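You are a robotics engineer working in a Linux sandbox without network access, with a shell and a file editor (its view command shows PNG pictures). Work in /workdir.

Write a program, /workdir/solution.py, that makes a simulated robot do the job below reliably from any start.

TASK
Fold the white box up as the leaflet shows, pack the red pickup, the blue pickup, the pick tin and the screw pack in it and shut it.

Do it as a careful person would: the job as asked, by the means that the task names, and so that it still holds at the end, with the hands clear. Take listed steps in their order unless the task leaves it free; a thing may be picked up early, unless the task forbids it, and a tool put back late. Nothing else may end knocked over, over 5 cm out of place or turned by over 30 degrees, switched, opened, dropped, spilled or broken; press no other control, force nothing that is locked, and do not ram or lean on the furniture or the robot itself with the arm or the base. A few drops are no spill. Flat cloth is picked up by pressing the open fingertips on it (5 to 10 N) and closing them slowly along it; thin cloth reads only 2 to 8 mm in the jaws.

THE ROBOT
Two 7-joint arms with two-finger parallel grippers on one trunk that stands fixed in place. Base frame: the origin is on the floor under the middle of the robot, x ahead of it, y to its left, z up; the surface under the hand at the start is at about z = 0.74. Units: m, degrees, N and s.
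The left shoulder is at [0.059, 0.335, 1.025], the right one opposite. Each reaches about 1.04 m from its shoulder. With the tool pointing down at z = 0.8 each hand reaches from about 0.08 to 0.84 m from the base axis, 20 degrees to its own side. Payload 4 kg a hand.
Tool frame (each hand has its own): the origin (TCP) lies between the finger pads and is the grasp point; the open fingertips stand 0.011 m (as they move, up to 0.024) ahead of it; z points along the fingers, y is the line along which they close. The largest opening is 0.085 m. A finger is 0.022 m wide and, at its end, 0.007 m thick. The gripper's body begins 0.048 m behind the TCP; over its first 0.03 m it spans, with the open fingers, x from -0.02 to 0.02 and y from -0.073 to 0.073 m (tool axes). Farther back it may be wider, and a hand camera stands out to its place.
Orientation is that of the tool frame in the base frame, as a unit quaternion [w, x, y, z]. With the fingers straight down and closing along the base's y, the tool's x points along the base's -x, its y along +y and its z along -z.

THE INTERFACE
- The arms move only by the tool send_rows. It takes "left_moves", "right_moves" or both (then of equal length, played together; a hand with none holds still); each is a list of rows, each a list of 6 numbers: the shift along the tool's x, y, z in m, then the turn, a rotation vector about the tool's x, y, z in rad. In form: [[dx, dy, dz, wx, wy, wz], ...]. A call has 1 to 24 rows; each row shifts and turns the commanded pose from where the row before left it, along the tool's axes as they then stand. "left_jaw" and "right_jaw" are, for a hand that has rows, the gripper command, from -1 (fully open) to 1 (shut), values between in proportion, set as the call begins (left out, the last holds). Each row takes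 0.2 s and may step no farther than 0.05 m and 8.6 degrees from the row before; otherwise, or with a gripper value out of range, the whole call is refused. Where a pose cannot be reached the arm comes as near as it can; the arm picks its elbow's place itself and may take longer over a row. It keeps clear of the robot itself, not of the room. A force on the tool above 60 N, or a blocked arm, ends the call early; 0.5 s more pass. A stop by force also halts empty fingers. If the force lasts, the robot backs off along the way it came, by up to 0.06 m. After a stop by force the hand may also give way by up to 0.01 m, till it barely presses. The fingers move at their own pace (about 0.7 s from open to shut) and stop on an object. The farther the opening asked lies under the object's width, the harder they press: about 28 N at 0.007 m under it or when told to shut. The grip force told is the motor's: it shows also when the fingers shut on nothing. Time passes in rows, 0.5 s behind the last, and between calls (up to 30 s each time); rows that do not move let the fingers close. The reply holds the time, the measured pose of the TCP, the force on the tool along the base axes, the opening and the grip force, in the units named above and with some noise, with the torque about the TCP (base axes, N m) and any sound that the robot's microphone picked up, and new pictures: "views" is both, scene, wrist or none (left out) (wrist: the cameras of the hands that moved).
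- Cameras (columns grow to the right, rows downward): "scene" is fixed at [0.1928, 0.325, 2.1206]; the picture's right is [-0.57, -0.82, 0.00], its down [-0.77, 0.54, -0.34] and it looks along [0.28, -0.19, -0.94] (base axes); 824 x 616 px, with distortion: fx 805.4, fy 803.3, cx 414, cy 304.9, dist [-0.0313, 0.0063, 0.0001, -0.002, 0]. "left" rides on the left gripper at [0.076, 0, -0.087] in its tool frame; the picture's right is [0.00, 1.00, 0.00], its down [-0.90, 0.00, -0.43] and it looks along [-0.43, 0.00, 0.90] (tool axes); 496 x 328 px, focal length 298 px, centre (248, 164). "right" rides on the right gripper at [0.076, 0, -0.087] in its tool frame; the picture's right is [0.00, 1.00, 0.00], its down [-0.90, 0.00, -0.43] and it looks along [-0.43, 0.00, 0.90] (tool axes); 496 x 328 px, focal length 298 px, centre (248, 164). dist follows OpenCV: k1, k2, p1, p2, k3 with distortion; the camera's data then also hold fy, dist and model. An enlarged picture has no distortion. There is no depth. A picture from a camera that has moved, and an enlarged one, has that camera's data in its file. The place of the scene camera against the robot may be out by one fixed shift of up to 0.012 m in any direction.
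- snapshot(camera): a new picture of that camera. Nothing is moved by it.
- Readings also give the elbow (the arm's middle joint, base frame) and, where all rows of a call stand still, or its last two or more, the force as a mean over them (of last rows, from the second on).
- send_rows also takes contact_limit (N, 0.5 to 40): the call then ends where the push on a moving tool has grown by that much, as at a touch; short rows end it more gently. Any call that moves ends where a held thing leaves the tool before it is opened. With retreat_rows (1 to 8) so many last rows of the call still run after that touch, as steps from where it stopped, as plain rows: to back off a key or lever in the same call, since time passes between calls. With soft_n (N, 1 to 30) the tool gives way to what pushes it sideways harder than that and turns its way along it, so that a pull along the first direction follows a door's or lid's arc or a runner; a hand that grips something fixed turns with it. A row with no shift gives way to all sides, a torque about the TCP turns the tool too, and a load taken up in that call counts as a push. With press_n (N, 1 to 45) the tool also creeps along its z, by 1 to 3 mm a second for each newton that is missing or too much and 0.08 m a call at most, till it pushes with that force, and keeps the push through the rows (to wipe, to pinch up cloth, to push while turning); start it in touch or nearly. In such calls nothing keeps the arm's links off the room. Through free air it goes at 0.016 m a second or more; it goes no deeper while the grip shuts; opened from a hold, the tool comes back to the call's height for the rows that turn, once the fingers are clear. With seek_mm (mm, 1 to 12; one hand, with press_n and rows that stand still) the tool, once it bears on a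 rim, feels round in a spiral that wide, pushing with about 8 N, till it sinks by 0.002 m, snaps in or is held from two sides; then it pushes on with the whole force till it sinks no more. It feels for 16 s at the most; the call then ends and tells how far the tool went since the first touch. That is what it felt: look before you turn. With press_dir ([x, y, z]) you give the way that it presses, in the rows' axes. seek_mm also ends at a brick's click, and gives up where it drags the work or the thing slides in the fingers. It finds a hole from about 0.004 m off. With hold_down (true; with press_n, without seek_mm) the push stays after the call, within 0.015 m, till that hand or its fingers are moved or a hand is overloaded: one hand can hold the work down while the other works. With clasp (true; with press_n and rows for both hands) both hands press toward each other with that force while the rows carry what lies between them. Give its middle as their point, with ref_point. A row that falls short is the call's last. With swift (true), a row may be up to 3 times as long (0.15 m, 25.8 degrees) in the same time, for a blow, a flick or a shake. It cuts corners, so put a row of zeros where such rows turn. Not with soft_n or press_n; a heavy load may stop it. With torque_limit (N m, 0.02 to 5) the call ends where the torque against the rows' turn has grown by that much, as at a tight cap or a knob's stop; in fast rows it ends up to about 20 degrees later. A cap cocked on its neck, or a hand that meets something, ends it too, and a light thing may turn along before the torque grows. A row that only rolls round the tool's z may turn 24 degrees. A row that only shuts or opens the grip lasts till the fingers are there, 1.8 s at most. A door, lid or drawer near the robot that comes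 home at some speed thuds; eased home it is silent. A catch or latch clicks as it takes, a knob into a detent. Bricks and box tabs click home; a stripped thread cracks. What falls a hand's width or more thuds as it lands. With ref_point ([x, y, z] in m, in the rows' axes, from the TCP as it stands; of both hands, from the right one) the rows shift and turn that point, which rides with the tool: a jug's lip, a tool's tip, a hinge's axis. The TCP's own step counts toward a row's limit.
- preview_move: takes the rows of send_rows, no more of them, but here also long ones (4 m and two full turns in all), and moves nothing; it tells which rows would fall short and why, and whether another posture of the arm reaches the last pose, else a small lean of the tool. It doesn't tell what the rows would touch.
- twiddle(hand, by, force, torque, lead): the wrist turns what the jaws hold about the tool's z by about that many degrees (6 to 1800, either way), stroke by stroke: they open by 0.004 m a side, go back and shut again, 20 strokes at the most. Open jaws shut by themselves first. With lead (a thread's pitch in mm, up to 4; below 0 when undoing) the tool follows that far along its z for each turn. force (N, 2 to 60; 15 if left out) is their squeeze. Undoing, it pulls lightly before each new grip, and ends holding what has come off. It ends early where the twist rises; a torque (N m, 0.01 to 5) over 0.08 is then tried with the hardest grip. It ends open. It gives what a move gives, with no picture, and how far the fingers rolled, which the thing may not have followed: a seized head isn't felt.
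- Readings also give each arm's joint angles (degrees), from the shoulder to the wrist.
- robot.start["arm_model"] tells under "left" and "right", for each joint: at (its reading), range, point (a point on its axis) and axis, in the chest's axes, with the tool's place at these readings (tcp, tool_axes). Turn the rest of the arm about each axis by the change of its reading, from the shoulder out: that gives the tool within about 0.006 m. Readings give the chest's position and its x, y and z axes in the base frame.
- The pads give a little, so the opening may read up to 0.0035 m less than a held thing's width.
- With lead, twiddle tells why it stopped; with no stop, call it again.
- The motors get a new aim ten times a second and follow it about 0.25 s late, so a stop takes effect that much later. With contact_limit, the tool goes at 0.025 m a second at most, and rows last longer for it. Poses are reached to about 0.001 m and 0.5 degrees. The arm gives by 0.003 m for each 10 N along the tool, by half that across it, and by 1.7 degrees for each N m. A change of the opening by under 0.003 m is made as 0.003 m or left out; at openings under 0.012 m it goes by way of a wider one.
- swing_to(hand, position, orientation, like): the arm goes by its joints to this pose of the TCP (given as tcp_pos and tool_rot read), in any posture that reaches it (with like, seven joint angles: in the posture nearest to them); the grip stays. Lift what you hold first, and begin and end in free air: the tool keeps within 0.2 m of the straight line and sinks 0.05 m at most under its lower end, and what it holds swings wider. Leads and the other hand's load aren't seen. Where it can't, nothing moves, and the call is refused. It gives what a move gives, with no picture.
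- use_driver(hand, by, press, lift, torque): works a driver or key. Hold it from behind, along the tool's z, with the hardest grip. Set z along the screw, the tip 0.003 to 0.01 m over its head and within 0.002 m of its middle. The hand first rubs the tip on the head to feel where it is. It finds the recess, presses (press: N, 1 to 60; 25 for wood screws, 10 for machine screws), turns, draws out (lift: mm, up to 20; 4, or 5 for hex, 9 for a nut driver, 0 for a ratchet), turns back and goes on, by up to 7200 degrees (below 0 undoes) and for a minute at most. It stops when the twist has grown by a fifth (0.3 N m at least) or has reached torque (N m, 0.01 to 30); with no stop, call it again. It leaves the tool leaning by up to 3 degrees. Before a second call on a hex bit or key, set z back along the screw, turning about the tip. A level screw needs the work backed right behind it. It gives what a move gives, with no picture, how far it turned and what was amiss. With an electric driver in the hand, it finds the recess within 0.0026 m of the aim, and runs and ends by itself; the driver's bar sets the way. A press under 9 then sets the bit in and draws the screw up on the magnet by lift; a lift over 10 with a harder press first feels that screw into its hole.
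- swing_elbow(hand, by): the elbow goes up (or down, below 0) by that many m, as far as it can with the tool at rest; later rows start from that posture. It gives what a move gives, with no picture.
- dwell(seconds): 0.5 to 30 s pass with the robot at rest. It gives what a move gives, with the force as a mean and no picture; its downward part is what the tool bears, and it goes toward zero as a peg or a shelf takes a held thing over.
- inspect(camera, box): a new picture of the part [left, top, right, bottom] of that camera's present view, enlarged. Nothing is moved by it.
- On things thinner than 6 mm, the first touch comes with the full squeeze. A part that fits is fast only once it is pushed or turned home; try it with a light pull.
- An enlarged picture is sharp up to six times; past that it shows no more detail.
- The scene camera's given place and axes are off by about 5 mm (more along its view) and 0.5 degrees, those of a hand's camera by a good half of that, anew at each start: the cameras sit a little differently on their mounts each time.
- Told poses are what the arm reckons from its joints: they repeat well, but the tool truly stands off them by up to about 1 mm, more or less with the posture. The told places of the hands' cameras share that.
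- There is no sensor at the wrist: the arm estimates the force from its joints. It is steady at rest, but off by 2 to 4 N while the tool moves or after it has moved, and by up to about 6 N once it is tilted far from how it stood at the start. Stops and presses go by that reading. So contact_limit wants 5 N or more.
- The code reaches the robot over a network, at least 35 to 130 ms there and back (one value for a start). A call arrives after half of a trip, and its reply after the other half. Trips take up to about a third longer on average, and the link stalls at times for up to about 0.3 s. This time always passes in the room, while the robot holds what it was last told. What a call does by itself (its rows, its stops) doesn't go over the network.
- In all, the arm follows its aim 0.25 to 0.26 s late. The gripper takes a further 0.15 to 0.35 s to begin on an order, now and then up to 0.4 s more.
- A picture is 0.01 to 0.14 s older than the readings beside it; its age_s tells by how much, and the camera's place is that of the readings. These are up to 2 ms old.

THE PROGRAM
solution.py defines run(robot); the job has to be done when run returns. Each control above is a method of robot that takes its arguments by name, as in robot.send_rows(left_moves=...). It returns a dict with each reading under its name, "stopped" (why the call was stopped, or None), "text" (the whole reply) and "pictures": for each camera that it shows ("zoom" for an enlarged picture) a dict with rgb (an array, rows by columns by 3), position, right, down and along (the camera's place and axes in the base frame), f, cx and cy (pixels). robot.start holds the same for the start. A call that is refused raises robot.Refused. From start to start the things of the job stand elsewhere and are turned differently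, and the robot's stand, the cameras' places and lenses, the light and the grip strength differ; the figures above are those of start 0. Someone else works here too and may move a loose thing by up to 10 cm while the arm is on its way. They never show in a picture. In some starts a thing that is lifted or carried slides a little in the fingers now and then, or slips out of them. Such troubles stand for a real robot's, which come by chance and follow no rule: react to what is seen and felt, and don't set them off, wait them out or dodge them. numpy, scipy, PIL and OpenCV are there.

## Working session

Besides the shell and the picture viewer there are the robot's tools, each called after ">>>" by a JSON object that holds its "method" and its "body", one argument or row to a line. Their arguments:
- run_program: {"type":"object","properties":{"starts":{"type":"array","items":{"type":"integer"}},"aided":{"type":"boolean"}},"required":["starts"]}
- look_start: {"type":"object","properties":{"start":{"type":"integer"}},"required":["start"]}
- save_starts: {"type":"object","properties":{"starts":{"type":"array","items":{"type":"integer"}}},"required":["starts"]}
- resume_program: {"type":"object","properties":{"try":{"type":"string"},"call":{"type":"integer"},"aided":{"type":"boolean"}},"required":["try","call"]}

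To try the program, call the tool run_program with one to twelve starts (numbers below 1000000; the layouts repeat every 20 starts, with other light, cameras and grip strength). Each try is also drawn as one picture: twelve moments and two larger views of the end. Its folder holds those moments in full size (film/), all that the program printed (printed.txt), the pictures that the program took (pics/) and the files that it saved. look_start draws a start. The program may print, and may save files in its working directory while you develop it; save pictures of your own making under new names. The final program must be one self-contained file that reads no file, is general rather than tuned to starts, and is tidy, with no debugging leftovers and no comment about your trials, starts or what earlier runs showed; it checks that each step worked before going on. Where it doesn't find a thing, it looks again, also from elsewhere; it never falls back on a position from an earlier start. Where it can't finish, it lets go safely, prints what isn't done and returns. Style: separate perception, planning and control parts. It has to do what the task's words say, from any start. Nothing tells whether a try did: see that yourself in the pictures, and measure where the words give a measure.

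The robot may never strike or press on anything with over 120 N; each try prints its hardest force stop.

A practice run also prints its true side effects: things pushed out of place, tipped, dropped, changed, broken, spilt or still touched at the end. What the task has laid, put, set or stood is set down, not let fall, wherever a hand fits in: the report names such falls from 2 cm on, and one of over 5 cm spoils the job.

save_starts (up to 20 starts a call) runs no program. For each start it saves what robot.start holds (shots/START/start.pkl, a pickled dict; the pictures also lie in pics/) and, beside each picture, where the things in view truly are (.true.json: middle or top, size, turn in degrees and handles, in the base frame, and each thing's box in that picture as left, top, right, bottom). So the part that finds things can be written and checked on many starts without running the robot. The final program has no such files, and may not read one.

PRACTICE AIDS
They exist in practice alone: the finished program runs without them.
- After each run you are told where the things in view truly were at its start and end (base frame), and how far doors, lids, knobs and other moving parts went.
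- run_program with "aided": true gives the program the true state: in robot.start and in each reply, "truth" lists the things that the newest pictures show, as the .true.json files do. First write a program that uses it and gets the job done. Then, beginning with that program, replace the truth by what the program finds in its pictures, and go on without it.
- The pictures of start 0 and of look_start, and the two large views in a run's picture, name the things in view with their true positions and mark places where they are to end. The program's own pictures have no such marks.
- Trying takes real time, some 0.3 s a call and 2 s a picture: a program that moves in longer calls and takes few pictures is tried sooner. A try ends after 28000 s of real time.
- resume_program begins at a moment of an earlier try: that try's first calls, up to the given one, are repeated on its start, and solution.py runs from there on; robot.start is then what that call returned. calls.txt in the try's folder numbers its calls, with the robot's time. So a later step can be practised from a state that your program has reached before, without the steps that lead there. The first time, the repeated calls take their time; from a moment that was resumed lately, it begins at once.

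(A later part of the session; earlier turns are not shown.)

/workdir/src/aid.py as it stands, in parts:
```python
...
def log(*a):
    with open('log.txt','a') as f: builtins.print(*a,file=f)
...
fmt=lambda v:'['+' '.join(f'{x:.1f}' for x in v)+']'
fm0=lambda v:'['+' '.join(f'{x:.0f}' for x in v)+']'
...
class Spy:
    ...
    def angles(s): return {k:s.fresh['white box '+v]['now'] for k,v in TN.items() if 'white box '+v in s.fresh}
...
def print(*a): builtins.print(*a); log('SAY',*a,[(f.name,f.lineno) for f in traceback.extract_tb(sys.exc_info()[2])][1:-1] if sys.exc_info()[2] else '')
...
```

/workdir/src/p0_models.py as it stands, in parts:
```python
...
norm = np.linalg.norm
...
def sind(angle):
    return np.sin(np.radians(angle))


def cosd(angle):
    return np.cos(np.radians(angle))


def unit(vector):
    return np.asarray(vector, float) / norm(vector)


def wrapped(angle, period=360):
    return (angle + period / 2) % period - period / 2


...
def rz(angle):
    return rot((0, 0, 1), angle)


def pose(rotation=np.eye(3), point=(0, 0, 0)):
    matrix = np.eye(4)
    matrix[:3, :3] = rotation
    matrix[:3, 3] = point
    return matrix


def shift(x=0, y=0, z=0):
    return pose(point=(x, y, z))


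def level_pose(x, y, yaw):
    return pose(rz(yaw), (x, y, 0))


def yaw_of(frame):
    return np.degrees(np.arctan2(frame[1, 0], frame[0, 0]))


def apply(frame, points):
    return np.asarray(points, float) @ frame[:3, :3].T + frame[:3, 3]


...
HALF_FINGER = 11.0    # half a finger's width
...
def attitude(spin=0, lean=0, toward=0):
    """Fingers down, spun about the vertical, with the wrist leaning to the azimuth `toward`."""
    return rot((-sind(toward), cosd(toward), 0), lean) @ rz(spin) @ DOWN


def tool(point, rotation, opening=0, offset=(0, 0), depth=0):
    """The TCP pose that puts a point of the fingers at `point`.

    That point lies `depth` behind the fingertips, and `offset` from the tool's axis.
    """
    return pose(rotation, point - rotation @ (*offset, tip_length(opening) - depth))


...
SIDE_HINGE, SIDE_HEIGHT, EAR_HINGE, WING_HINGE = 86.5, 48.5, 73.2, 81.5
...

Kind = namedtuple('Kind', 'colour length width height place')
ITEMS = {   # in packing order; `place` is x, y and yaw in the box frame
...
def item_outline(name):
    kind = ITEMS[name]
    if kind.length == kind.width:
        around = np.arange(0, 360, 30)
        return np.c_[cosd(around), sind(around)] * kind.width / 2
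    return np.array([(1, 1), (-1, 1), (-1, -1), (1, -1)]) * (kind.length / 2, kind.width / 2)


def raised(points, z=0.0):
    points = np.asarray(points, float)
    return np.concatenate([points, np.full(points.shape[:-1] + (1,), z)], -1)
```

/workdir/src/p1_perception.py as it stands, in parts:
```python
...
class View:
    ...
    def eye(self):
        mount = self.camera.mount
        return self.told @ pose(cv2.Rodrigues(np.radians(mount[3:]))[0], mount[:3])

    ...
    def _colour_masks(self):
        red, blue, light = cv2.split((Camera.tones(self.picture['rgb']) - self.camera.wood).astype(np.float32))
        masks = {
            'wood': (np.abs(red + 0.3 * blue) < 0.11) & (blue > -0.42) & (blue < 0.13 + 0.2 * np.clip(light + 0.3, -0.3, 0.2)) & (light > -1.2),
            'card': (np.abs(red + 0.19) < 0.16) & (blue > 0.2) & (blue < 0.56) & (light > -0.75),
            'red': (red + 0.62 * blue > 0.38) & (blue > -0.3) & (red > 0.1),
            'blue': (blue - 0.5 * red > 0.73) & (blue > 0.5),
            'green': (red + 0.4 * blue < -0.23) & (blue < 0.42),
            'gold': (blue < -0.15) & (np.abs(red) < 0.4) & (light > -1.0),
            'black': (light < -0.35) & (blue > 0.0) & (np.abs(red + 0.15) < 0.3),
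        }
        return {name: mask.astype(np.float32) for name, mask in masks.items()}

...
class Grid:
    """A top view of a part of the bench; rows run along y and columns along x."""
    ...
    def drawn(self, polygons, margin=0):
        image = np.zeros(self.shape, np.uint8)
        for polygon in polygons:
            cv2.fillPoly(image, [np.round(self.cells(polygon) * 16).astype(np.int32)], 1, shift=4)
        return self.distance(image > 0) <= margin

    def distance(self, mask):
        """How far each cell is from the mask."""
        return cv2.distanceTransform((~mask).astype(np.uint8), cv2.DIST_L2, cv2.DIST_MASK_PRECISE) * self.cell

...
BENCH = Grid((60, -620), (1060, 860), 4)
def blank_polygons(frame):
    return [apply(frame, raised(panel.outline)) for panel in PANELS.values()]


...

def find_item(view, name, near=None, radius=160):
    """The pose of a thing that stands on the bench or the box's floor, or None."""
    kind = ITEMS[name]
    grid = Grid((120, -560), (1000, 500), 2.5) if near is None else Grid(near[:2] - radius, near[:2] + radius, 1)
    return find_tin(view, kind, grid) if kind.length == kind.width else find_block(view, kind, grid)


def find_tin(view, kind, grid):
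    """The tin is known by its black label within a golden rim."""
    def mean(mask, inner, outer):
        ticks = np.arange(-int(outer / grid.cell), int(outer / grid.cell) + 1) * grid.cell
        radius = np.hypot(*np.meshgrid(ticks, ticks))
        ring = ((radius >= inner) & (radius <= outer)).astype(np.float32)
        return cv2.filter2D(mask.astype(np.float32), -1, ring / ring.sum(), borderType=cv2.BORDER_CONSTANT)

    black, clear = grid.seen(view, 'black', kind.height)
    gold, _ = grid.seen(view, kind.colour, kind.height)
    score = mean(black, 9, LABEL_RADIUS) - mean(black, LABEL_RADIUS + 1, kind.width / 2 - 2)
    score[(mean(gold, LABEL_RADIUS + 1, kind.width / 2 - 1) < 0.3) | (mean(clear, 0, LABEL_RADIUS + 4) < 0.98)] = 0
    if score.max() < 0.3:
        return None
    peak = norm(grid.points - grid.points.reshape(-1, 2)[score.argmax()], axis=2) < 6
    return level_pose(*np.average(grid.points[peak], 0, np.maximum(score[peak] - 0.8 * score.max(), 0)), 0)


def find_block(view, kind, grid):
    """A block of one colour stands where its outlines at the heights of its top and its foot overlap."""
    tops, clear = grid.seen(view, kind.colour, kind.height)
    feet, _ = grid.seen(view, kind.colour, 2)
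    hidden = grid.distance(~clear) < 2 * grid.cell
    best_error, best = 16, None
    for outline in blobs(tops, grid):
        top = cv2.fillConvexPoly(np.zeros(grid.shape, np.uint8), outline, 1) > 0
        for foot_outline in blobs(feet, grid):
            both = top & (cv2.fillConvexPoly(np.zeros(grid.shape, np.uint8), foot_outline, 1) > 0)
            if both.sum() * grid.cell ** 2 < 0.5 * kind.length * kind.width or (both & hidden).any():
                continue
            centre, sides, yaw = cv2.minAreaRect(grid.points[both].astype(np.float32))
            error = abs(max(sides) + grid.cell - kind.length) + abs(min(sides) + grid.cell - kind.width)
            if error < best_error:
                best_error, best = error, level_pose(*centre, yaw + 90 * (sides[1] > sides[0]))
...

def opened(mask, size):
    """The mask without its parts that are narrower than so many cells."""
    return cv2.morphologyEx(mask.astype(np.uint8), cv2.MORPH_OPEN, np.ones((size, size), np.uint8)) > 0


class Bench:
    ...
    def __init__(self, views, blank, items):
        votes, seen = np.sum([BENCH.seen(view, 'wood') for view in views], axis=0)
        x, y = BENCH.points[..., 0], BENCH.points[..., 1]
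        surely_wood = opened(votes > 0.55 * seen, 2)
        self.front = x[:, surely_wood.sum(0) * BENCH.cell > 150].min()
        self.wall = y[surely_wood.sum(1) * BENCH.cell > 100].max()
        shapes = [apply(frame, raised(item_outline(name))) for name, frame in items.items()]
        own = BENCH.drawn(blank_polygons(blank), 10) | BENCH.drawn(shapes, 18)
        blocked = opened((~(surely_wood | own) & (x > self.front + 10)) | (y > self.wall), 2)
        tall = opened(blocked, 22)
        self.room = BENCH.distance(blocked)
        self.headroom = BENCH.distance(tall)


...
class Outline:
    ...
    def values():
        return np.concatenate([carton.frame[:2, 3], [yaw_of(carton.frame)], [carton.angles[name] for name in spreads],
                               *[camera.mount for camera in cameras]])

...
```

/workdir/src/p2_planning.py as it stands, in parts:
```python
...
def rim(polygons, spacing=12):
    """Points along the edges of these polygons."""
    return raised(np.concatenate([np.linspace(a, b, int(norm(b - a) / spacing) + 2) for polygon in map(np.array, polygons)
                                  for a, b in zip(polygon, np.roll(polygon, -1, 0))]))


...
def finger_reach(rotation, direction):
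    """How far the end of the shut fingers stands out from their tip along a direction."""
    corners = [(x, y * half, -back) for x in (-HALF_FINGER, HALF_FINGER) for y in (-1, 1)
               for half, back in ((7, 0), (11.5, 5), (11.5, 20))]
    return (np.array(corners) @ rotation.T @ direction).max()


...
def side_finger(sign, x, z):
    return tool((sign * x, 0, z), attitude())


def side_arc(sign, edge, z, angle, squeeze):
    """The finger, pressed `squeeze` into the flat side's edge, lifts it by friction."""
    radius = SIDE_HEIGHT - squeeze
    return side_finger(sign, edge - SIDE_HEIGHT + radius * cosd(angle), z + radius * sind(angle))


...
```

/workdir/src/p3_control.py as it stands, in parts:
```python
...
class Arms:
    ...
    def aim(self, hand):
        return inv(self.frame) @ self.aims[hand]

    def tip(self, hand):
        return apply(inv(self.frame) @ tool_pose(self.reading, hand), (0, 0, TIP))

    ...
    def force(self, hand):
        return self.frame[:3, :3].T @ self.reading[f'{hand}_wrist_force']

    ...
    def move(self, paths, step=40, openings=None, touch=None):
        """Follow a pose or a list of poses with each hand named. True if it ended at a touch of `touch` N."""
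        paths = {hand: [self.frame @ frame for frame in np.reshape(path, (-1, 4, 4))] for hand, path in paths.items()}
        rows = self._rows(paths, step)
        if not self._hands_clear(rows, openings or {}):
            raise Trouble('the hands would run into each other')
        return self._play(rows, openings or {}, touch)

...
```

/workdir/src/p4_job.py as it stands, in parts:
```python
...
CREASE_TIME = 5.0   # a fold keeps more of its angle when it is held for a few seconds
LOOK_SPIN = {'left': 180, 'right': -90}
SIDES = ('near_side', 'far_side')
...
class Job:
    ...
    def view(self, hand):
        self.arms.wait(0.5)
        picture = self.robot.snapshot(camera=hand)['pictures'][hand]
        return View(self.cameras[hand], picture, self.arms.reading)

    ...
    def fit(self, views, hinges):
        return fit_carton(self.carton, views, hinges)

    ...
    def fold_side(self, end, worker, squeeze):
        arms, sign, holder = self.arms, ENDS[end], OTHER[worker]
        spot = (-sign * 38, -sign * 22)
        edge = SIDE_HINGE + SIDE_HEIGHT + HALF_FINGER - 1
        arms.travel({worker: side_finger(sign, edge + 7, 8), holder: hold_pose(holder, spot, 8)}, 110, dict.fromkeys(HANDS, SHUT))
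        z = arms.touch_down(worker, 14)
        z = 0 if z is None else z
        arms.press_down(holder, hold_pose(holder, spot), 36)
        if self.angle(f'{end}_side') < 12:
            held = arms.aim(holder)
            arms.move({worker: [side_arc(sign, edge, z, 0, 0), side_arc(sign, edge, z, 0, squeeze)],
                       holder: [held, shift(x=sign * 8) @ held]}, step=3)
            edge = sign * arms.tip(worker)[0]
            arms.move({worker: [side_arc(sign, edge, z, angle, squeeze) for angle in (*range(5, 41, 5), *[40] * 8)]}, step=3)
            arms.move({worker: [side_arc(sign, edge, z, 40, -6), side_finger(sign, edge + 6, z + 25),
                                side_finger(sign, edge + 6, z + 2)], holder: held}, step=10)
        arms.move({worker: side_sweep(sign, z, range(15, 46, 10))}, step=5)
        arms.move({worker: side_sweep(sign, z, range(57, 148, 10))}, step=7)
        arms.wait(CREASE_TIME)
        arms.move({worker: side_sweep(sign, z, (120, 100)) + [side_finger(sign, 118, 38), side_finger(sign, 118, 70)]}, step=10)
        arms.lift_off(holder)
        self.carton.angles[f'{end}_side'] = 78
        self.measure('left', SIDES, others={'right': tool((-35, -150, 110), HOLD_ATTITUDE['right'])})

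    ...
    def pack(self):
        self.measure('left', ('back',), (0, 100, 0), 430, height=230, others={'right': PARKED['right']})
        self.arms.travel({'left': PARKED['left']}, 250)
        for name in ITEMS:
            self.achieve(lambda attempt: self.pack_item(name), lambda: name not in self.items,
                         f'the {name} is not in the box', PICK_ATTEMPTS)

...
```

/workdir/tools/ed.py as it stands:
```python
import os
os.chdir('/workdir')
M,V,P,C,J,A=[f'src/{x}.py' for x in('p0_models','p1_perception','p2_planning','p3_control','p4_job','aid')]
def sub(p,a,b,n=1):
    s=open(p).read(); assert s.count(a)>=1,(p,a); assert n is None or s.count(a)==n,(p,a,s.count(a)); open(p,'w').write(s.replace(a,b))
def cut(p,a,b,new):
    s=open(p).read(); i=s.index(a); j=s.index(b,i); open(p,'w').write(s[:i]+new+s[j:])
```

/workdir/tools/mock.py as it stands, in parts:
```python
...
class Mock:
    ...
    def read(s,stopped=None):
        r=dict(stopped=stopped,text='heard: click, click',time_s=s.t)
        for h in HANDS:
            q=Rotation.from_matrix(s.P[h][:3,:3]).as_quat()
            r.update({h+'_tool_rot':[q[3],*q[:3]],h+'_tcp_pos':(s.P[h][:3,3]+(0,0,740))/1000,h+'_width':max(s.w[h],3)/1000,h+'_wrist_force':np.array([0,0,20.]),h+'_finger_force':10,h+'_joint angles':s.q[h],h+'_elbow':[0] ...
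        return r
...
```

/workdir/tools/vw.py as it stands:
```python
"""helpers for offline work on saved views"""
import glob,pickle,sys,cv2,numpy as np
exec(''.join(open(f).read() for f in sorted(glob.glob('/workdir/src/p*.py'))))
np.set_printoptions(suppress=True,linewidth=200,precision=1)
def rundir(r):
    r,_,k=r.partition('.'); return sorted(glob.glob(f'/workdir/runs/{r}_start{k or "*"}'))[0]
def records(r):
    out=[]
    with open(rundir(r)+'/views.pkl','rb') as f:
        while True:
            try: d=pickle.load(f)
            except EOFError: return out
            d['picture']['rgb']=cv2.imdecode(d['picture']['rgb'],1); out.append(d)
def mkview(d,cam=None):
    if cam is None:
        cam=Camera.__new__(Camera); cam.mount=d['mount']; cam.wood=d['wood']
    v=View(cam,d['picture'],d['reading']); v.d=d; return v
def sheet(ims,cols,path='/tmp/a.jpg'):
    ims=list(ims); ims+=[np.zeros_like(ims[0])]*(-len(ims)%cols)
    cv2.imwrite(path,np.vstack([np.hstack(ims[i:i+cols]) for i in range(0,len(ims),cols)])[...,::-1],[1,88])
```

View /tmp/a.jpg

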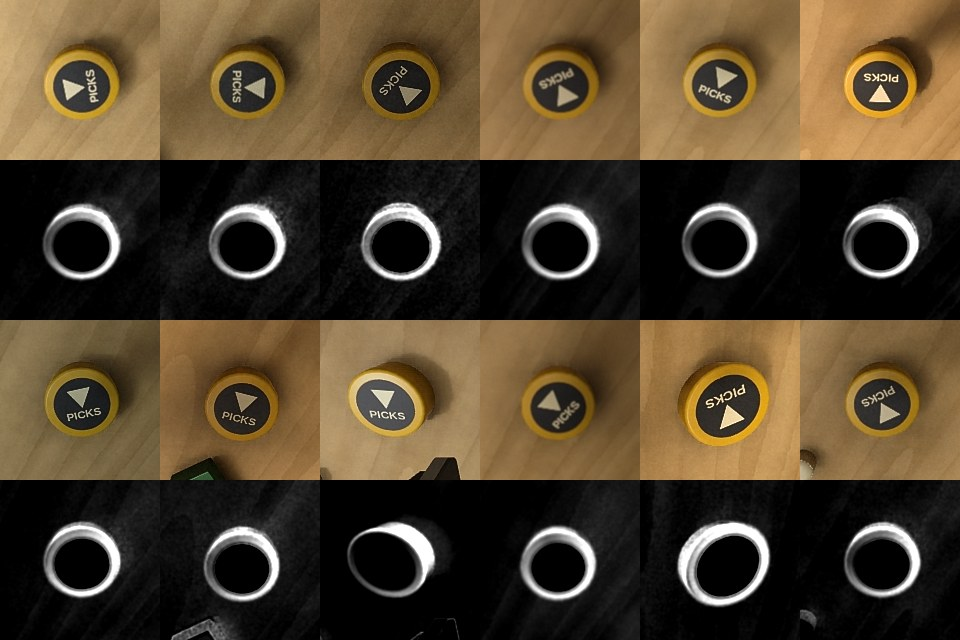

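```bash
cd /workdir; ./ps 069.32 'fold_side' | sed -n '3,8p' | cut -c1-140
cat > dev/x1.py <<'E'
def experiment(self):
    arms=self.arms; sign=-1; z=arms.tip('right')[2]; held=arms.aim('left'); edge0=SIDE_HINGE+SIDE_HEIGHT+HALF_FINGER-1
    def trial(tag,squeeze,lean=0,dz=0,rise=0,step=3,spin=0):
        R=attitude(spin,lean,180); reach=finger_reach(R,(1,0,0)); low=finger_reach(R,(0,0,-1))
        P=lambda s,h:tool((-(edge0-HALF_FINGER+reach-s),0,z+dz+low+h),R)
        arms.move({'right':[P(-8,6),P(-8,0)],'left':held},step=6)
        arms.move({'right':[P(0,0),P(squeeze,rise)],'left':[held,shift(x=-8)@held]},step=3)
        a0=self.robot.angles().get('near_side',99); t0=arms.tip('right'); f=arms.force('right')
        arms.move({'right':P(squeeze,rise+6)},step=step)
        log('TRIAL',tag,'F',fm0(f),'z',fmt([t0[2]-low,arms.tip('right')[2]-low]),'ang',a0,self.robot.angles().get('near_side',99),'dx',round(arms.tip('right')[0]-t0[0],1))
        arms.move({'right':[P(-8,rise+8)],'left':held},step=6)
    trial('base',17); trial('s10',10); trial('rise',17,rise=4); trial('lean3',17,lean=3); trial('lean-3',17,lean=-3)
    trial('slow',17,step=.7); trial('spin',17,spin=-90); trial('spinlean',17,spin=-90,lean=6); trial('base',17)
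E
n=$(./ps 069.32 'fold_side' | sed -n 6p | cut -d' ' -f1); ./mk at=069.32:$n exp=dev/x1.py last=2
```

```text
77 fold_side:1528 r [-151 -0 -0] e[0 -0 0] F[-2 0 1] w0 STOP row 6 (right hand): changed by as much as was asked; the commanded p
78 fold_side:1530 l [37 22 9] e[-0 0 8] F[-4 2 18] w0 
79 fold_side:1530 l [37 22 9] e[-0 0 16] F[-8 4 32] w0 
80 fold_side:1530 l [37 22 9] e[-0 0 18] F[-8 5 37] w0 
81 fold_side:1533 r [-142 -0 0] e[-14 -0 0] F[-20 -2 2] w0 | l [39 22 9] e[9 0 17] F[6 1 31] w0 
82 fold_side:1536 r [-118 -0 19] e[-0 -1 -0] F[-0 -0 -1] w0 
resume 069_start32 call 80
```

>>> {"method": "resume_program", "body": {
  "try": "069_start32",
  "call": 80,
  "aided": true
}}

```text
start 32: the program ran to its end; ended at 217 s after 36 calls; force stops 0; side effects: order box is still touched; picture: runs/070_start32/film.png
truly, at the start (base frame, m): white box middle [0.481, 0.086, 0.741], turned -6.0 degrees; red pickup middle [0.384, -0.197, 0.75], turned 43.0 degrees; white box inside top [0.481, 0.087, 0.743], turned -6.0 degrees; blue pickup middle [0.476, -0.189, 0.75], turned -79.0 degrees; pick tin middle [0.603, -0.109, 0.749], turned 129.0 degrees; screw pack middle [0.591, -0.265, 0.749], turned 178.0 degrees; cream dome knob middle [0.46, -0.325, 0.749], turned 90.0 degrees; cream dome knob middle [0.53, -0.325, 0.749], turned 90.0 degrees; control pot middle [0.439, -0.391, 0.756], turned -82.0 degrees; control pot middle [0.509, -0.388, 0.756], turned -102.0 degrees; white box left side middle [0.371, 0.097, 0.741], turned to 0.0 degrees (shut 90.0, open 0.0); cream dome knob middle [0.6, -0.325, 0.749], turned 90.0 degrees; white box front wall middle [0.47, -0.014, 0.741], turned to -0.0 degrees (shut 90.0, open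 0.0); white box back wall middle [0.491, 0.186, 0.741], turned to -0.0 degrees (shut 90.0, open 0.0); white box wall top middle [0.468, -0.042, 0.741], turned to -0.0 degrees (shut 90.0, open 0.0); control pot middle [0.579, -0.39, 0.756], turned -85.0 degrees
truly, at the end (base frame, m): white box middle [0.484, 0.086, 0.741], turned -2.0 degrees; red pickup middle [0.384, -0.197, 0.75], turned 43.0 degrees; white box inside top [0.484, 0.088, 0.743], turned -2.0 degrees; blue pickup middle [0.476, -0.189, 0.75], turned -79.0 degrees; pick tin middle [0.603, -0.109, 0.749], turned 129.0 degrees; screw pack middle [0.591, -0.265, 0.749], turned 178.0 degrees; white box left side middle [0.373, 0.089, 0.742], turned to 1.0 degrees (shut 90.0, open 0.0); white box back wall middle [0.487, 0.187, 0.741], turned to 0.0 degrees (shut 90.0, open 0.0); white box right side middle [0.594, 0.083, 0.742], turned to 0.0 degrees (shut 90.0, open 0.0); white box right back ear middle [0.597, 0.183, 0.742], turned to 0.0 degrees (shut 90.0, open 0.0); white box left back ear middle [0.376, 0.189, 0.742], turned to 0.0 degrees (shut 90.0, open 0.0); white box left front ear middle [0.37, -0.013, 0.742], turned to 0.0 degrees (shut 90.0, open 0.0); white box front wall middle [0.481, -0.015, 0.742], turned to 0.0 degrees (shut 90.0, open 0.0); white box right front ear middle [0.591, -0.02, 0.742], turned to 0.0 degrees (shut 90.0, open 0.0); white box lid middle [0.489, 0.282, 0.742], turned to -0.0 degrees (shut 90.0, open 0.0); white box wall top middle [0.48, -0.042, 0.742], turned to 0.1 degrees (shut 90.0, open 0.0)
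truly, parts that move: white box left side turns from 90 (shut) to 0 (open) degrees: 0 at the start, 0 to 8.8 on the way, 1 at the end; white box front wall turns from 90 (shut) to 0 (open) degrees: -0 at the start, -0 to -0 on the way, 0 at the end; white box back wall turns from 90 (shut) to 0 (open) degrees: -0 at the start, -0 to -0 on the way, 0 at the end; white box wall top turns from 90 (shut) to 0 (open) degrees: -0 at the start, -0 to 0.1 on the way, 0.1 at the end; white box left front ear turns from 90 (shut) to 0 (open) degrees: -0 at the start, -0 to -0 on the way, 0 at the end; white box left back ear turns from 90 (shut) to 0 (open) degrees: 0 at the start, 0 to 0 on the way, 0 at the end; white box left lid wing turns from 90 (shut) to 0 (open) degrees: 0 at the start, 0 to 0 on the way, 0 at the end; white box lid turns from 90 (shut) to 0 (open) degrees: 0 at the start, 0 to 0 on the way, -0 at the end
DONE
```

```bash
cd /workdir; ./pr last 'TRIAL|FAIL|SAY' 200
```

```text
TRIAL base F [-19 -2 4] z [0.0 2.6] ang -0.0 3.2 dx 0.8
TRIAL s10 F [-10 -1 3] z [-0.1 3.7] ang 0.3 5.1 dx 0.2
TRIAL rise F [-18 -0 -1] z [1.7 7.2] ang 2.4 8.8 dx 0.8
TRIAL lean3 F [-18 -0 5] z [0.0 3.5] ang -0.0 4.4 dx 0.6
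TRIAL lean-3 F [-18 -2 3] z [-0.0 3.8] ang -0.0 4.4 dx 0.2
TRIAL slow F [-19 -2 2] z [-0.2 3.6] ang 0.6 5.1 dx 0.3
TRIAL spin F [-11 0 1] z [-0.4 4.5] ang 0.1 5.9 dx 0.3
TRIAL spinlean F [-3 1 2] z [1.6 5.5] ang -0.0 -0.0 dx 0.9
TRIAL base F [-18 -2 2] z [0.1 3.4] ang -0.0 3.8 dx 0.0
```

```bash
cd /workdir; cat > dev/x1.py <<'E'
def experiment(self):
    arms=self.arms; sign=-1; z=arms.tip('right')[2]; held=arms.aim('left'); edge0=SIDE_HINGE+SIDE_HEIGHT+HALF_FINGER-1; squeeze=17
    for rep in range(3):
        arms.move({'right':[side_finger(sign,edge0+8,z+8),side_finger(sign,edge0+8,z)],'left':held},step=6)
        arms.move({'right': [side_arc(sign, edge0, z, 0, 0), side_arc(sign, edge0, z, 0, squeeze)],'left': [held, shift(x=sign * 8) @ held]}, step=3)
        edge = sign * arms.tip('right')[0]
        for a in (5,10,15,20,25):
            arms.move({'right':side_arc(sign,edge,z,a,squeeze)},step=3)
            log('TRIAL',a,fmt(arms.tip('right')),fm0(arms.force('right')),self.robot.angles().get('near_side'),fmt(arms.tip('left')),fm0(arms.force('left')),self.robot.fresh.get('white box left side',{}).get('pivot'))
            if arms.force('right')[0]>-5: break
        arms.move({'right':[shift(z=5)@arms.aim('right'),side_finger(sign,edge0+8,z+22)],'left':held},step=6)
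        if self.robot.angles().get('near_side')>3: break
E
./mk at=069.32:80 exp=dev/x1.py last=2
```

```text
resume 069_start32 call 80
```

>>> {"method": "resume_program", "body": {
  "try": "069_start32",
  "call": 80,
  "aided": true
}}

```text
start 32: the program ran to its end; ended at 188 s after 24 calls; force stops 0; side effects: order box is still touched; picture: runs/071_start32/film.png
truly, at the start (base frame, m): white box middle [0.481, 0.086, 0.741], turned -6.0 degrees; red pickup middle [0.384, -0.197, 0.75], turned 43.0 degrees; white box inside top [0.481, 0.087, 0.743], turned -6.0 degrees; blue pickup middle [0.476, -0.189, 0.75], turned -79.0 degrees; pick tin middle [0.603, -0.109, 0.749], turned 129.0 degrees; screw pack middle [0.591, -0.265, 0.749], turned 178.0 degrees; cream dome knob middle [0.46, -0.325, 0.749], turned 90.0 degrees; cream dome knob middle [0.53, -0.325, 0.749], turned 90.0 degrees; control pot middle [0.439, -0.391, 0.756], turned -82.0 degrees; control pot middle [0.509, -0.388, 0.756], turned -102.0 degrees; white box left side middle [0.371, 0.097, 0.741], turned to 0.0 degrees (shut 90.0, open 0.0); cream dome knob middle [0.6, -0.325, 0.749], turned 90.0 degrees; white box front wall middle [0.47, -0.014, 0.741], turned to -0.0 degrees (shut 90.0, open 0.0); white box back wall middle [0.491, 0.186, 0.741], turned to -0.0 degrees (shut 90.0, open 0.0); white box wall top middle [0.468, -0.042, 0.741], turned to -0.0 degrees (shut 90.0, open 0.0); control pot middle [0.579, -0.39, 0.756], turned -85.0 degrees
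truly, at the end (base frame, m): white box middle [0.496, 0.087, 0.741], turned 1.0 degrees; red pickup middle [0.384, -0.197, 0.75], turned 43.0 degrees; white box inside top [0.496, 0.088, 0.743], turned 1.0 degrees; blue pickup middle [0.476, -0.189, 0.75], turned -79.0 degrees; pick tin middle [0.603, -0.109, 0.749], turned 129.0 degrees; screw pack middle [0.591, -0.265, 0.749], turned 178.0 degrees; white box left side middle [0.385, 0.085, 0.742], turned to 0.0 degrees (shut 90.0, open 0.0); white box back wall middle [0.494, 0.187, 0.742], turned to 0.0 degrees (shut 90.0, open 0.0); white box right side middle [0.606, 0.088, 0.742], turned to 0.0 degrees (shut 90.0, open 0.0); white box right back ear middle [0.604, 0.188, 0.742], turned to 0.1 degrees (shut 90.0, open 0.0); white box left back ear middle [0.384, 0.185, 0.742], turned to 0.0 degrees (shut 90.0, open 0.0); white box left front ear middle [0.387, -0.018, 0.742], turned to 0.0 degrees (shut 90.0, open 0.0); white box front wall middle [0.497, -0.014, 0.742], turned to 0.1 degrees (shut 90.0, open 0.0); white box right front ear middle [0.608, -0.014, 0.742], turned to 0.1 degrees (shut 90.0, open 0.0); white box lid middle [0.493, 0.283, 0.742], turned to -0.0 degrees (shut 90.0, open 0.0); white box wall top middle [0.498, -0.042, 0.742], turned to 0.1 degrees (shut 90.0, open 0.0)
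truly, parts that move: white box left side turns from 90 (shut) to 0 (open) degrees: 0 at the start, 0 to 11.6 on the way, 0 at the end; white box front wall turns from 90 (shut) to 0 (open) degrees: -0 at the start, -0 to 0.1 on the way, 0.1 at the end; white box back wall turns from 90 (shut) to 0 (open) degrees: -0 at the start, -0 to -0 on the way, 0 at the end; white box wall top turns from 90 (shut) to 0 (open) degrees: -0 at the start, -0 to 0.1 on the way, 0.1 at the end; white box right side turns from 90 (shut) to 0 (open) degrees: 0 at the start, 0 to 0 on the way, 0 at the end; white box right back ear turns from 90 (shut) to 0 (open) degrees: 0 at the start, 0 to 0.1 on the way, 0.1 at the end; white box left back ear turns from 90 (shut) to 0 (open) degrees: 0 at the start, 0 to 0 on the way, 0 at the end; white box left front ear turns from 90 (shut) to 0 (open) degrees: 0 at the start, 0 to 0 on the way, 0 at the end
DONE
```

```bash
cd /workdir; ./pr last 'TRIAL|FAIL|SAY' 200
```

```text
TRIAL 5 [-139.7 -0.9 0.2] [-20 0 -2] 0.0 [40.7 23.0 9.5] [6 2 30] [0.398, 0.089, 0.741]
TRIAL 10 [-139.1 -1.1 1.8] [-19 -1 -3] 2.5 [40.8 23.0 9.5] [6 2 30] [0.398, 0.089, 0.741]
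TRIAL 15 [-138.9 -0.8 4.6] [-20 -1 -4] 5.4 [41.0 23.0 9.5] [7 2 30] [0.398, 0.089, 0.741]
TRIAL 20 [-138.4 -1.3 6.8] [-20 -3 -4] 8.2 [41.2 23.0 9.5] [7 2 29] [0.398, 0.089, 0.741]
TRIAL 25 [-137.7 -1.5 9.4] [-20 -1 -3] 11.6 [41.4 23.1 9.6] [7 1 29] [0.398, 0.089, 0.741]
TRIAL 5 [-136.8 -0.3 0.0] [-23 -2 0] -0.0 [42.5 23.2 9.6] [10 1 28] [0.4, 0.088, 0.741]
TRIAL 10 [-136.3 -0.7 1.8] [-22 -1 -0] 2.2 [42.7 23.2 9.6] [10 1 28] [0.401, 0.088, 0.741]
TRIAL 15 [-136.0 -0.9 4.6] [-20 -1 -2] 5.5 [43.0 23.2 9.6] [11 2 28] [0.401, 0.088, 0.741]
TRIAL 20 [-135.5 -0.7 6.6] [-19 -0 -2] 8.2 [43.1 23.2 9.6] [11 1 28] [0.401, 0.087, 0.741]
TRIAL 25 [-134.8 -0.8 9.0] [-23 -2 -2] 10.8 [43.2 23.3 9.5] [11 1 28] [0.401, 0.087, 0.741]
TRIAL 5 [-132.7 -0.4 -0.2] [-24 -1 2] -0.0 [44.8 23.4 9.5] [12 0 26] [0.405, 0.086, 0.741]
TRIAL 10 [-132.4 -0.8 1.3] [-24 0 -2] 1.5 [44.9 23.3 9.5] [12 0 27] [0.405, 0.086, 0.741]
TRIAL 15 [-132.0 -1.0 3.8] [-22 1 -0] 4.5 [44.9 23.3 9.5] [12 -0 26] [0.405, 0.086, 0.741]
TRIAL 20 [-131.3 -1.3 5.9] [-23 -0 -2] 7.3 [44.9 23.3 9.5] [12 0 26] [0.405, 0.086, 0.741]
TRIAL 25 [-130.8 -1.3 8.6] [-24 -2 -3] 10.6 [44.9 23.3 9.5] [12 0 26] [0.405, 0.086, 0.741]
```

```bash
cd /workdir; cat > dev/x1.py <<'E'
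def experiment(self):
    arms=self.arms; sign=-1; z=arms.tip('right')[2]; held=arms.aim('left'); edge0=SIDE_HINGE+SIDE_HEIGHT+HALF_FINGER-1
    def trial(tag,squeeze,angles,rise=0):
        arms.move({'right':[side_finger(sign,edge0+8,z+8),side_finger(sign,edge0+8,z)],'left':held},step=6)
        arms.move({'right': [side_arc(sign, edge0, z, 0, 0), side_arc(sign, edge0, z+rise, 0, squeeze)],'left': [held, shift(x=sign * 8) @ held]}, step=3)
        edge = sign * arms.tip('right')[0]; a0=self.robot.angles().get('near_side')
        arms.move({'right':[side_arc(sign,edge,z+rise,a,squeeze) for a in angles]},step=3)
        log('TRIAL',tag,a0,fmt(arms.tip('right')),fm0(arms.force('right')),self.robot.angles().get('near_side'),fmt(arms.tip('left')),fm0(arms.force('left')),self.robot.fresh.get('white box left side',{}).get('pivot'))
        arms.move({'right':[shift(x=-25)@arms.aim('right')],'left':held},step=6)
    trial('base15',17,(5,10,15)); trial('base25',17,(5,10,15,20,25)); trial('base40',17,range(5,41,5)); trial('rise',17,range(5,41,5),9)
E
./mk at=069.32:80 exp=dev/x1.py last=2
```

```text
resume 069_start32 call 80
```

>>> {"method": "resume_program", "body": {
  "try": "069_start32",
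  "call": 80,
  "aided": true
}}

```text
start 32: the program ran to its end; ended at 187 s after 16 calls; force stops 0; side effects: order box is still touched; picture: runs/072_start32/film.png
truly, at the start (base frame, m): white box middle [0.481, 0.086, 0.741], turned -6.0 degrees; red pickup middle [0.384, -0.197, 0.75], turned 43.0 degrees; white box inside top [0.481, 0.087, 0.743], turned -6.0 degrees; blue pickup middle [0.476, -0.189, 0.75], turned -79.0 degrees; pick tin middle [0.603, -0.109, 0.749], turned 129.0 degrees; screw pack middle [0.591, -0.265, 0.749], turned 178.0 degrees; cream dome knob middle [0.46, -0.325, 0.749], turned 90.0 degrees; cream dome knob middle [0.53, -0.325, 0.749], turned 90.0 degrees; control pot middle [0.439, -0.391, 0.756], turned -82.0 degrees; control pot middle [0.509, -0.388, 0.756], turned -102.0 degrees; white box left side middle [0.371, 0.097, 0.741], turned to 0.0 degrees (shut 90.0, open 0.0); cream dome knob middle [0.6, -0.325, 0.749], turned 90.0 degrees; white box front wall middle [0.47, -0.014, 0.741], turned to -0.0 degrees (shut 90.0, open 0.0); white box back wall middle [0.491, 0.186, 0.741], turned to -0.0 degrees (shut 90.0, open 0.0); white box wall top middle [0.468, -0.042, 0.741], turned to -0.0 degrees (shut 90.0, open 0.0); control pot middle [0.579, -0.39, 0.756], turned -85.0 degrees
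truly, at the end (base frame, m): white box middle [0.489, 0.087, 0.741], turned 0.0 degrees; red pickup middle [0.384, -0.197, 0.75], turned 43.0 degrees; white box inside top [0.489, 0.088, 0.743], turned 0.0 degrees; blue pickup middle [0.476, -0.189, 0.75], turned -79.0 degrees; pick tin middle [0.603, -0.109, 0.749], turned 129.0 degrees; screw pack middle [0.591, -0.265, 0.749], turned 178.0 degrees; white box left side middle [0.379, 0.087, 0.744], turned to 5.4 degrees (shut 90.0, open 0.0); white box back wall middle [0.49, 0.188, 0.741], turned to 0.0 degrees (shut 90.0, open 0.0); white box right side middle [0.6, 0.086, 0.742], turned to 0.0 degrees (shut 90.0, open 0.0); white box right back ear middle [0.6, 0.186, 0.742], turned to 0.1 degrees (shut 90.0, open 0.0); white box left back ear middle [0.379, 0.188, 0.744], turned to 0.1 degrees (shut 90.0, open 0.0); white box left front ear middle [0.378, -0.015, 0.744], turned to 0.0 degrees (shut 90.0, open 0.0); white box front wall middle [0.489, -0.014, 0.742], turned to 0.1 degrees (shut 90.0, open 0.0); white box right front ear middle [0.599, -0.016, 0.742], turned to 0.0 degrees (shut 90.0, open 0.0); white box lid middle [0.49, 0.283, 0.742], turned to -0.0 degrees (shut 90.0, open 0.0); white box wall top middle [0.488, -0.041, 0.742], turned to 0.1 degrees (shut 90.0, open 0.0)
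truly, parts that move: white box left side turns from 90 (shut) to 0 (open) degrees: 0 at the start, 0 to 22.3 on the way, 5.4 at the end; white box front wall turns from 90 (shut) to 0 (open) degrees: -0 at the start, -0 to 0.1 on the way, 0.1 at the end; white box back wall turns from 90 (shut) to 0 (open) degrees: -0 at the start, -0 to -0 on the way, 0 at the end; white box wall top turns from 90 (shut) to 0 (open) degrees: -0 at the start, -0 to 0.1 on the way, 0.1 at the end; white box right side turns from 90 (shut) to 0 (open) degrees: 0 at the start, 0 to 0 on the way, 0 at the end; white box right back ear turns from 90 (shut) to 0 (open) degrees: 0 at the start, 0 to 0.1 on the way, 0.1 at the end; white box left back ear turns from 90 (shut) to 0 (open) degrees: 0 at the start, 0 to 0.1 on the way, 0.1 at the end; white box left front ear turns from 90 (shut) to 0 (open) degrees: 0 at the start, 0 to 0 on the way, 0 at the end
DONE
```

```bash
cd /workdir; ./pr last 'TRIAL|FAIL|SAY' 200
```

```text
TRIAL base15 -0.0 [-138.4 -1.2 4.6] [-20 -2 -3] 5.5 [41.0 23.2 9.4] [7 1 29] [0.398, 0.089, 0.741]
TRIAL base25 0.3 [-135.2 -1.4 9.5] [-22 -2 -4] 11.8 [42.3 23.6 9.4] [8 1 27] [0.401, 0.088, 0.741]
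TRIAL base40 -0.0 [-130.4 -1.3 18.3] [-24 -4 1] 22.3 [43.1 23.9 9.5] [10 0 27] [0.403, 0.088, 0.741]
TRIAL rise 5.4 [-102.6 -0.9 29.2] [-0 1 -3] 5.4 [42.5 23.6 9.6] [8 1 29] [0.403, 0.087, 0.741]
```

```bash
cd /workdir; cp -r src keep/src_069; cat > /tmp/e2.py <<'E'
exec(open('tools/ed.py').read())
# near side
sub(J,'''            arms.move({worker: [side_arc(sign, edge, z, 0, 0), side_arc(sign, edge, z, 0, squeeze)],
                       holder: [held, shift(x=sign * 8) @ held]}, step=3)
            edge = sign * arms.tip(worker)[0]
            arms.move({worker: [side_arc(sign, edge, z, angle, squeeze) for''','''            lifted = z + SIDE_RISE[end]
            arms.move({worker: [side_arc(sign, edge, *stage) for stage in ((z, 0, 0), (z, 0, 8), (lifted, 0, squeeze))],
                       holder: [shift(x=sign * brace) @ held for brace in (0, 4, 8)]}, step=3)
            edge = sign * arms.tip(worker)[0]
            arms.move({worker: [side_arc(sign, edge, lifted, angle, squeeze) for''')
sub(J,'''LOOK_SPIN =''','''SIDE_RISE = {'near': 9.0, 'far': 0.0}   # an arm that pushes outward sinks as it gives; one that pulls, rises
LOOK_SPIN =''')

# models
cut(M,"Kind = namedtuple","def raised",'''def raised(points, z=0.0):
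    points = np.asarray(points, float)
    return np.concatenate([points, np.full(points.shape[:-1] + (1,), z)], -1)


Kind = namedtuple('Kind', 'colour round size place')
ITEMS = {   # in packing order; `size` is length, width and height, and `place` x, y and yaw in the box frame
    'red pickup': Kind('red', False, (89, 38, 21), (-30, 30, 0)),
    'blue pickup': Kind('blue', False, (89, 38, 21), (-30, -26, 0)),
    'pick tin': Kind('gold', True, (48, 48, 19), (46, 34, 0)),
    'screw pack': Kind('green', False, (60, 36, 19), (49, -27, -90)),
}
LABEL_RADIUS = 16.5   # of the tin's lid


class Item:
    """A thing to pack as it lies: the frame under its middle, and its size along that frame's axes."""

    def __init__(self, name, frame, size=None):
        self.name, self.frame, self.kind = name, frame, ITEMS[name]
        self.size = self.length, self.width, self.height = size or self.kind.size
        self.middle = apply(frame, (0, 0, self.height / 2))

    def at(self, frame):
        return Item(self.name, frame, self.size)

    def outline(self):
        if self.kind.round:
            around = np.arange(0, 360, 20)
            return np.c_[cosd(around), sind(around)] * self.width / 2
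        return np.array([(1, 1), (-1, 1), (-1, -1), (1, -1)]) * (self.length / 2, self.width / 2)

    def corners(self):
        return apply(self.frame, np.r_[raised(self.outline()), raised(self.outline(), self.height)])

    def footprint(self):
        return convex_outline(self.corners())

    def stands_upright(self):
        return self.size == self.kind.size and self.frame[2, 2] > 0.999 and self.frame[2, 3] < 5


def convex_outline(points):
    return cv2.convexHull(points[:, :2].astype(np.float32))[:, 0]
''' + '#CUT')
s=open(M).read(); open(M,'w').write(s[:s.index('#CUT')])

# perception
sub(V,"""            'gold': (blue < -0.15) & (np.abs(red) < 0.4) & (light > -1.0),
""","""            'gold': (blue < -0.33) & (np.abs(red) < 0.45) & (light > -1.5),
            'yellowish': (blue < -0.15) & (np.abs(red) < 0.4) & (light > -1.0),
""")
cut(V,'def find_item','def opened','''def find_item(view, name, near=None, radius=160):
    """A thing that stands upright on the bench or the box's floor, or None."""
    kind = ITEMS[name]
    grid = Grid((120, -560), (1000, 500), 2.5) if near is None else Grid(near[:2] - radius, near[:2] + radius, 1)
    frame = find_tin(view, *kind.size[1:], grid) if kind.round else find_block(view, kind.colour, *kind.size, grid)
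    return None if frame is None else Item(name, frame)


def find_tin(view, width, height, grid):
    """The tin is known by its black label within a golden rim."""
    def mean(mask, inner, outer):
        ticks = np.arange(-int(outer / grid.cell), int(outer / grid.cell) + 1) * grid.cell
        radius = np.hypot(*np.meshgrid(ticks, ticks))
        ring = ((radius >= inner) & (radius <= outer)).astype(np.float32)
        return cv2.filter2D(mask.astype(np.float32), -1, ring / ring.sum(), borderType=cv2.BORDER_CONSTANT)

    black, clear = grid.seen(view, 'black', height)
    gold, _ = grid.seen(view, 'yellowish', height)
    score = mean(black, 9, LABEL_RADIUS) - mean(black, LABEL_RADIUS + 1, width / 2 - 2)
    score[(mean(gold, LABEL_RADIUS + 1, width / 2 - 1) < 0.3) | (mean(clear, 0, LABEL_RADIUS + 4) < 0.98)] = 0
    if score.max() < 0.3:
        return None
    peak = norm(grid.points - grid.points.reshape(-1, 2)[score.argmax()], axis=2) < 6
    return level_pose(*np.average(grid.points[peak], 0, np.maximum(score[peak] - 0.8 * score.max(), 0)), 0)


def find_block(view, colour, length, width, height, grid):
    """A block of one colour stands where its outlines at the heights of its top and its foot overlap."""
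    tops, clear = grid.seen(view, colour, height)
    feet, _ = grid.seen(view, colour, 2)
    hidden = grid.distance(~clear) < 2 * grid.cell
    best_error, best = 16, None
    for outline in blobs(tops, grid):
        top = cv2.fillConvexPoly(np.zeros(grid.shape, np.uint8), outline, 1) > 0
        for foot_outline in blobs(feet, grid):
            both = top & (cv2.fillConvexPoly(np.zeros(grid.shape, np.uint8), foot_outline, 1) > 0)
            if both.sum() * grid.cell ** 2 < 0.5 * length * width or (both & hidden).any():
                continue
            centre, sides, yaw = cv2.minAreaRect(grid.points[both].astype(np.float32))
            error = abs(max(sides) + grid.cell - length) + abs(min(sides) + grid.cell - width)
            if error < best_error:
                best_error, best = error, level_pose(*centre, yaw + 90 * (sides[1] > sides[0]))
    return best


def blobs(mask, grid, least=1000):
    """Convex outlines, in cells, of the mask's patches that are about as large as a thing to pack."""
    size = int(5 / grid.cell) | 1
    mask = cv2.morphologyEx(mask.astype(np.uint8), cv2.MORPH_CLOSE, np.ones((size, size), np.uint8))
    hulls = [cv2.convexHull(c) for c in cv2.findContours(mask, cv2.RETR_EXTERNAL, cv2.CHAIN_APPROX_SIMPLE)[0]]
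    return [hull for hull in hulls if least < cv2.contourArea(hull) * grid.cell ** 2 < 8000]


SILHOUETTE_LEVEL = 15.0
COMPASS = np.array([cosd(np.arange(0, 360, 15)), sind(np.arange(0, 360, 15))])


def silhouette(view, name, near, radius):
    """The patch of a thing's colour that is nearest to a point, as it falls on a level plane, or None."""
    grid = Grid(near[:2] - radius, near[:2] + radius, radius / 180)
    mask = opened(grid.seen(view, ITEMS[name].colour, SILHOUETTE_LEVEL)[0], int(3 / grid.cell) | 1)
    outlines = [grid.low + grid.cell * hull[:, 0] for hull in blobs(mask, grid, 600)]
    return min(outlines, key=lambda outline: norm(outline.mean(0) - near[:2]), default=None)


def fit_item(views, name, near):
    """A thing that may lie any way up, from its silhouettes in several views, or None."""
    seen = [(view.eye()[:3, 3], silhouette(view, name, near, 160)) for view in views]
    seen = [(eye, outline) for eye, outline in seen if outline is not None]
    if len(seen) < 2:
        return None
    eyes = np.array([eye for eye, _ in seen])[:, None]
    extents = np.array([(outline @ COMPASS).max(0) + 0.5 for _, outline in seen])
    body = Item(name, shift(z=-ITEMS[name].size[2] / 2)).corners()

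    def errors(values):
        """A silhouette may fall short of the thing, which may be partly hidden, but not stand out of it."""
        points = body @ cv2.Rodrigues(values[3:])[0].T + values[:3]
        cast = eyes + (points - eyes) * (eyes[..., 2:] - SILHOUETTE_LEVEL) / (eyes[..., 2:] - points[:, 2:])
        excess = ((cast[..., :2] @ COMPASS).max(1) - extents).ravel()
        return np.r_[np.minimum(excess, np.log1p(np.abs(excess))), 3 * min(points[:, 2].min(), 0)]

    middle = (*np.mean([outline.mean(0) for _, outline in seen], 0), 20)
    guesses = [np.r_[middle, Rotation.from_euler('xyz', (roll, pitch, yaw), degrees=True).as_rotvec()]
               for roll in (0, 45, 90, 135) for pitch in (0, -40, 40, 80) for yaw in range(0, 180, 15)]
    guesses.sort(key=lambda guess: norm(errors(guess)))
    best = min((least_squares(errors, guess, x_scale=(1, 1, 1, 0.03, 0.03, 0.03), max_nfev=30) for guess in guesses[:16]),
               key=lambda fit: fit.cost)
    if np.sqrt(np.mean(best.fun ** 2)) > 1.6:
        return None
    return lying_item(name, cv2.Rodrigues(best.x[3:])[0], best.x[:3])


def lying_item(name, rotation, middle):
    """The thing with its axes named anew: x along it, y across it and as level as can be, and z upward."""
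    length, width, height = ITEMS[name].size
    along, across, up = rotation.T
    if ITEMS[name].round:
        across = unit(np.cross((0, 0, 1), up))
        along = np.cross(across, up)
    elif abs(across[2]) > abs(up[2]):
        across, width, height = up, height, width
    across = across * np.copysign(1, np.cross(along, across)[2])
    frame = pose(np.c_[along, across, np.cross(along, across)], middle)
    if frame[2, 2] > cosd(10):
        frame = pose(rz(yaw_of(frame)), (*middle[:2], height / 2 if middle[2] < height / 2 + 8 else middle[2]))
    return Item(name, frame @ shift(z=-height / 2), (length, width, height))


''')
sub(V,"shapes = [apply(frame, raised(item_outline(name))) for name, frame in items.items()]\n        own = BENCH.drawn(blank_polygons(blank), 10) | BENCH.drawn(shapes, 18)",
 "own = BENCH.drawn(blank_polygons(blank), 10) | BENCH.drawn([item.footprint() for item in items], 18)")
E
python3 /tmp/e2.py; cat > tools/fititems.py <<'E'
exec(open('/workdir/tools/vw.py').read())
import time
for run in sys.argv[1:]:
    R=records(run); out=[]
    for name in ITEMS:
        V=[mkview(r) for r in R[:14] if name in r['truth'] and 'survey' in r['tag']]
        t=V[-1].d['truth'][name]; c=np.array(t['centre'])*1000-(0,0,740)
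        for v in V: v.camera.mount=[r for r in R if r['hand']==v.d['hand']][-1]['mount']
        V=sorted(V,key=lambda v:norm(v.eye()[:3,3]-c))[:4]; t0=time.time(); it=fit_item(V,name,c+(20,-10,0))
        out.append('NONE' if it is None else f"{np.round(it.middle-c).astype(int).tolist()} {wrapped(yaw_of(it.frame)-t['yaw'],180)*(not it.kind.round):.0f}"+('' if it.stands_upright() else f' TILT{np.degrees(np.arccos(it.frame[2,2])):.0f} {it.size}'))
    print(run,' | '.join(out),f'{time.time()-t0:.1f}s')
E
python3 tools/fititems.py 069.{32..43}
```

```text
069.32 NONE | NONE | [1, 2, 0] 0 | [1, 1, 6] -0 TILT11 (60, 36, 19) 0.2s
069.33 [3, 4, 15] -1 TILT27 (89, 21, 38) | NONE | [2, 3, 0] -0 | [1, 3, 11] -3 TILT18 (60, 36, 19) 0.1s
069.34 [1, 0, 0] -1 | [-2, 1, 0] -5 | NONE | NONE 0.2s
069.35 NONE | [0, -1, 9] -0 TILT36 (89, 38, 21) | [0, 2, 0] -0 | NONE 0.2s
069.36 [-3, -1, 0] -0 | [-1, 0, 0] -3 | [-3, 0, 0] 0 | [-5, -1, 8] 8 TILT15 (60, 36, 19) 0.2s
069.37 [0, 0, 0] -1 | NONE | [0, 0, 0] -0 | [0, 0, 0] 1 0.1s
069.38 [-1, -1, 0] -1 | NONE | [-2, 0, 0] -0 | [-1, 0, 0] 1 0.1s
069.39 [3, 2, 11] 2 TILT41 (89, 21, 38) | NONE | [2, 0, 0] 0 | [3, 0, 0] -1 0.1s
069.40 [-1, 1, 0] 0 | [-2, 2, 9] 2 TILT12 (89, 38, 21) | [-1, 2, 0] 0 | NONE 0.0s
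069.41 [1, -1, 0] 1 | NONE | NONE | [1, 0, 0] -1 0.2s
069.42 [0, -1, 0] 0 | NONE | [0, -1, 0] -0 | NONE 0.2s
069.43 [-2, -1, 0] -1 | [-1, 1, 11] 1 TILT35 (89, 21, 38) | [-2, 1, 7] -0 TILT13 (48, 48, 19) | [-1, -1, 0] -1 0.1s
```

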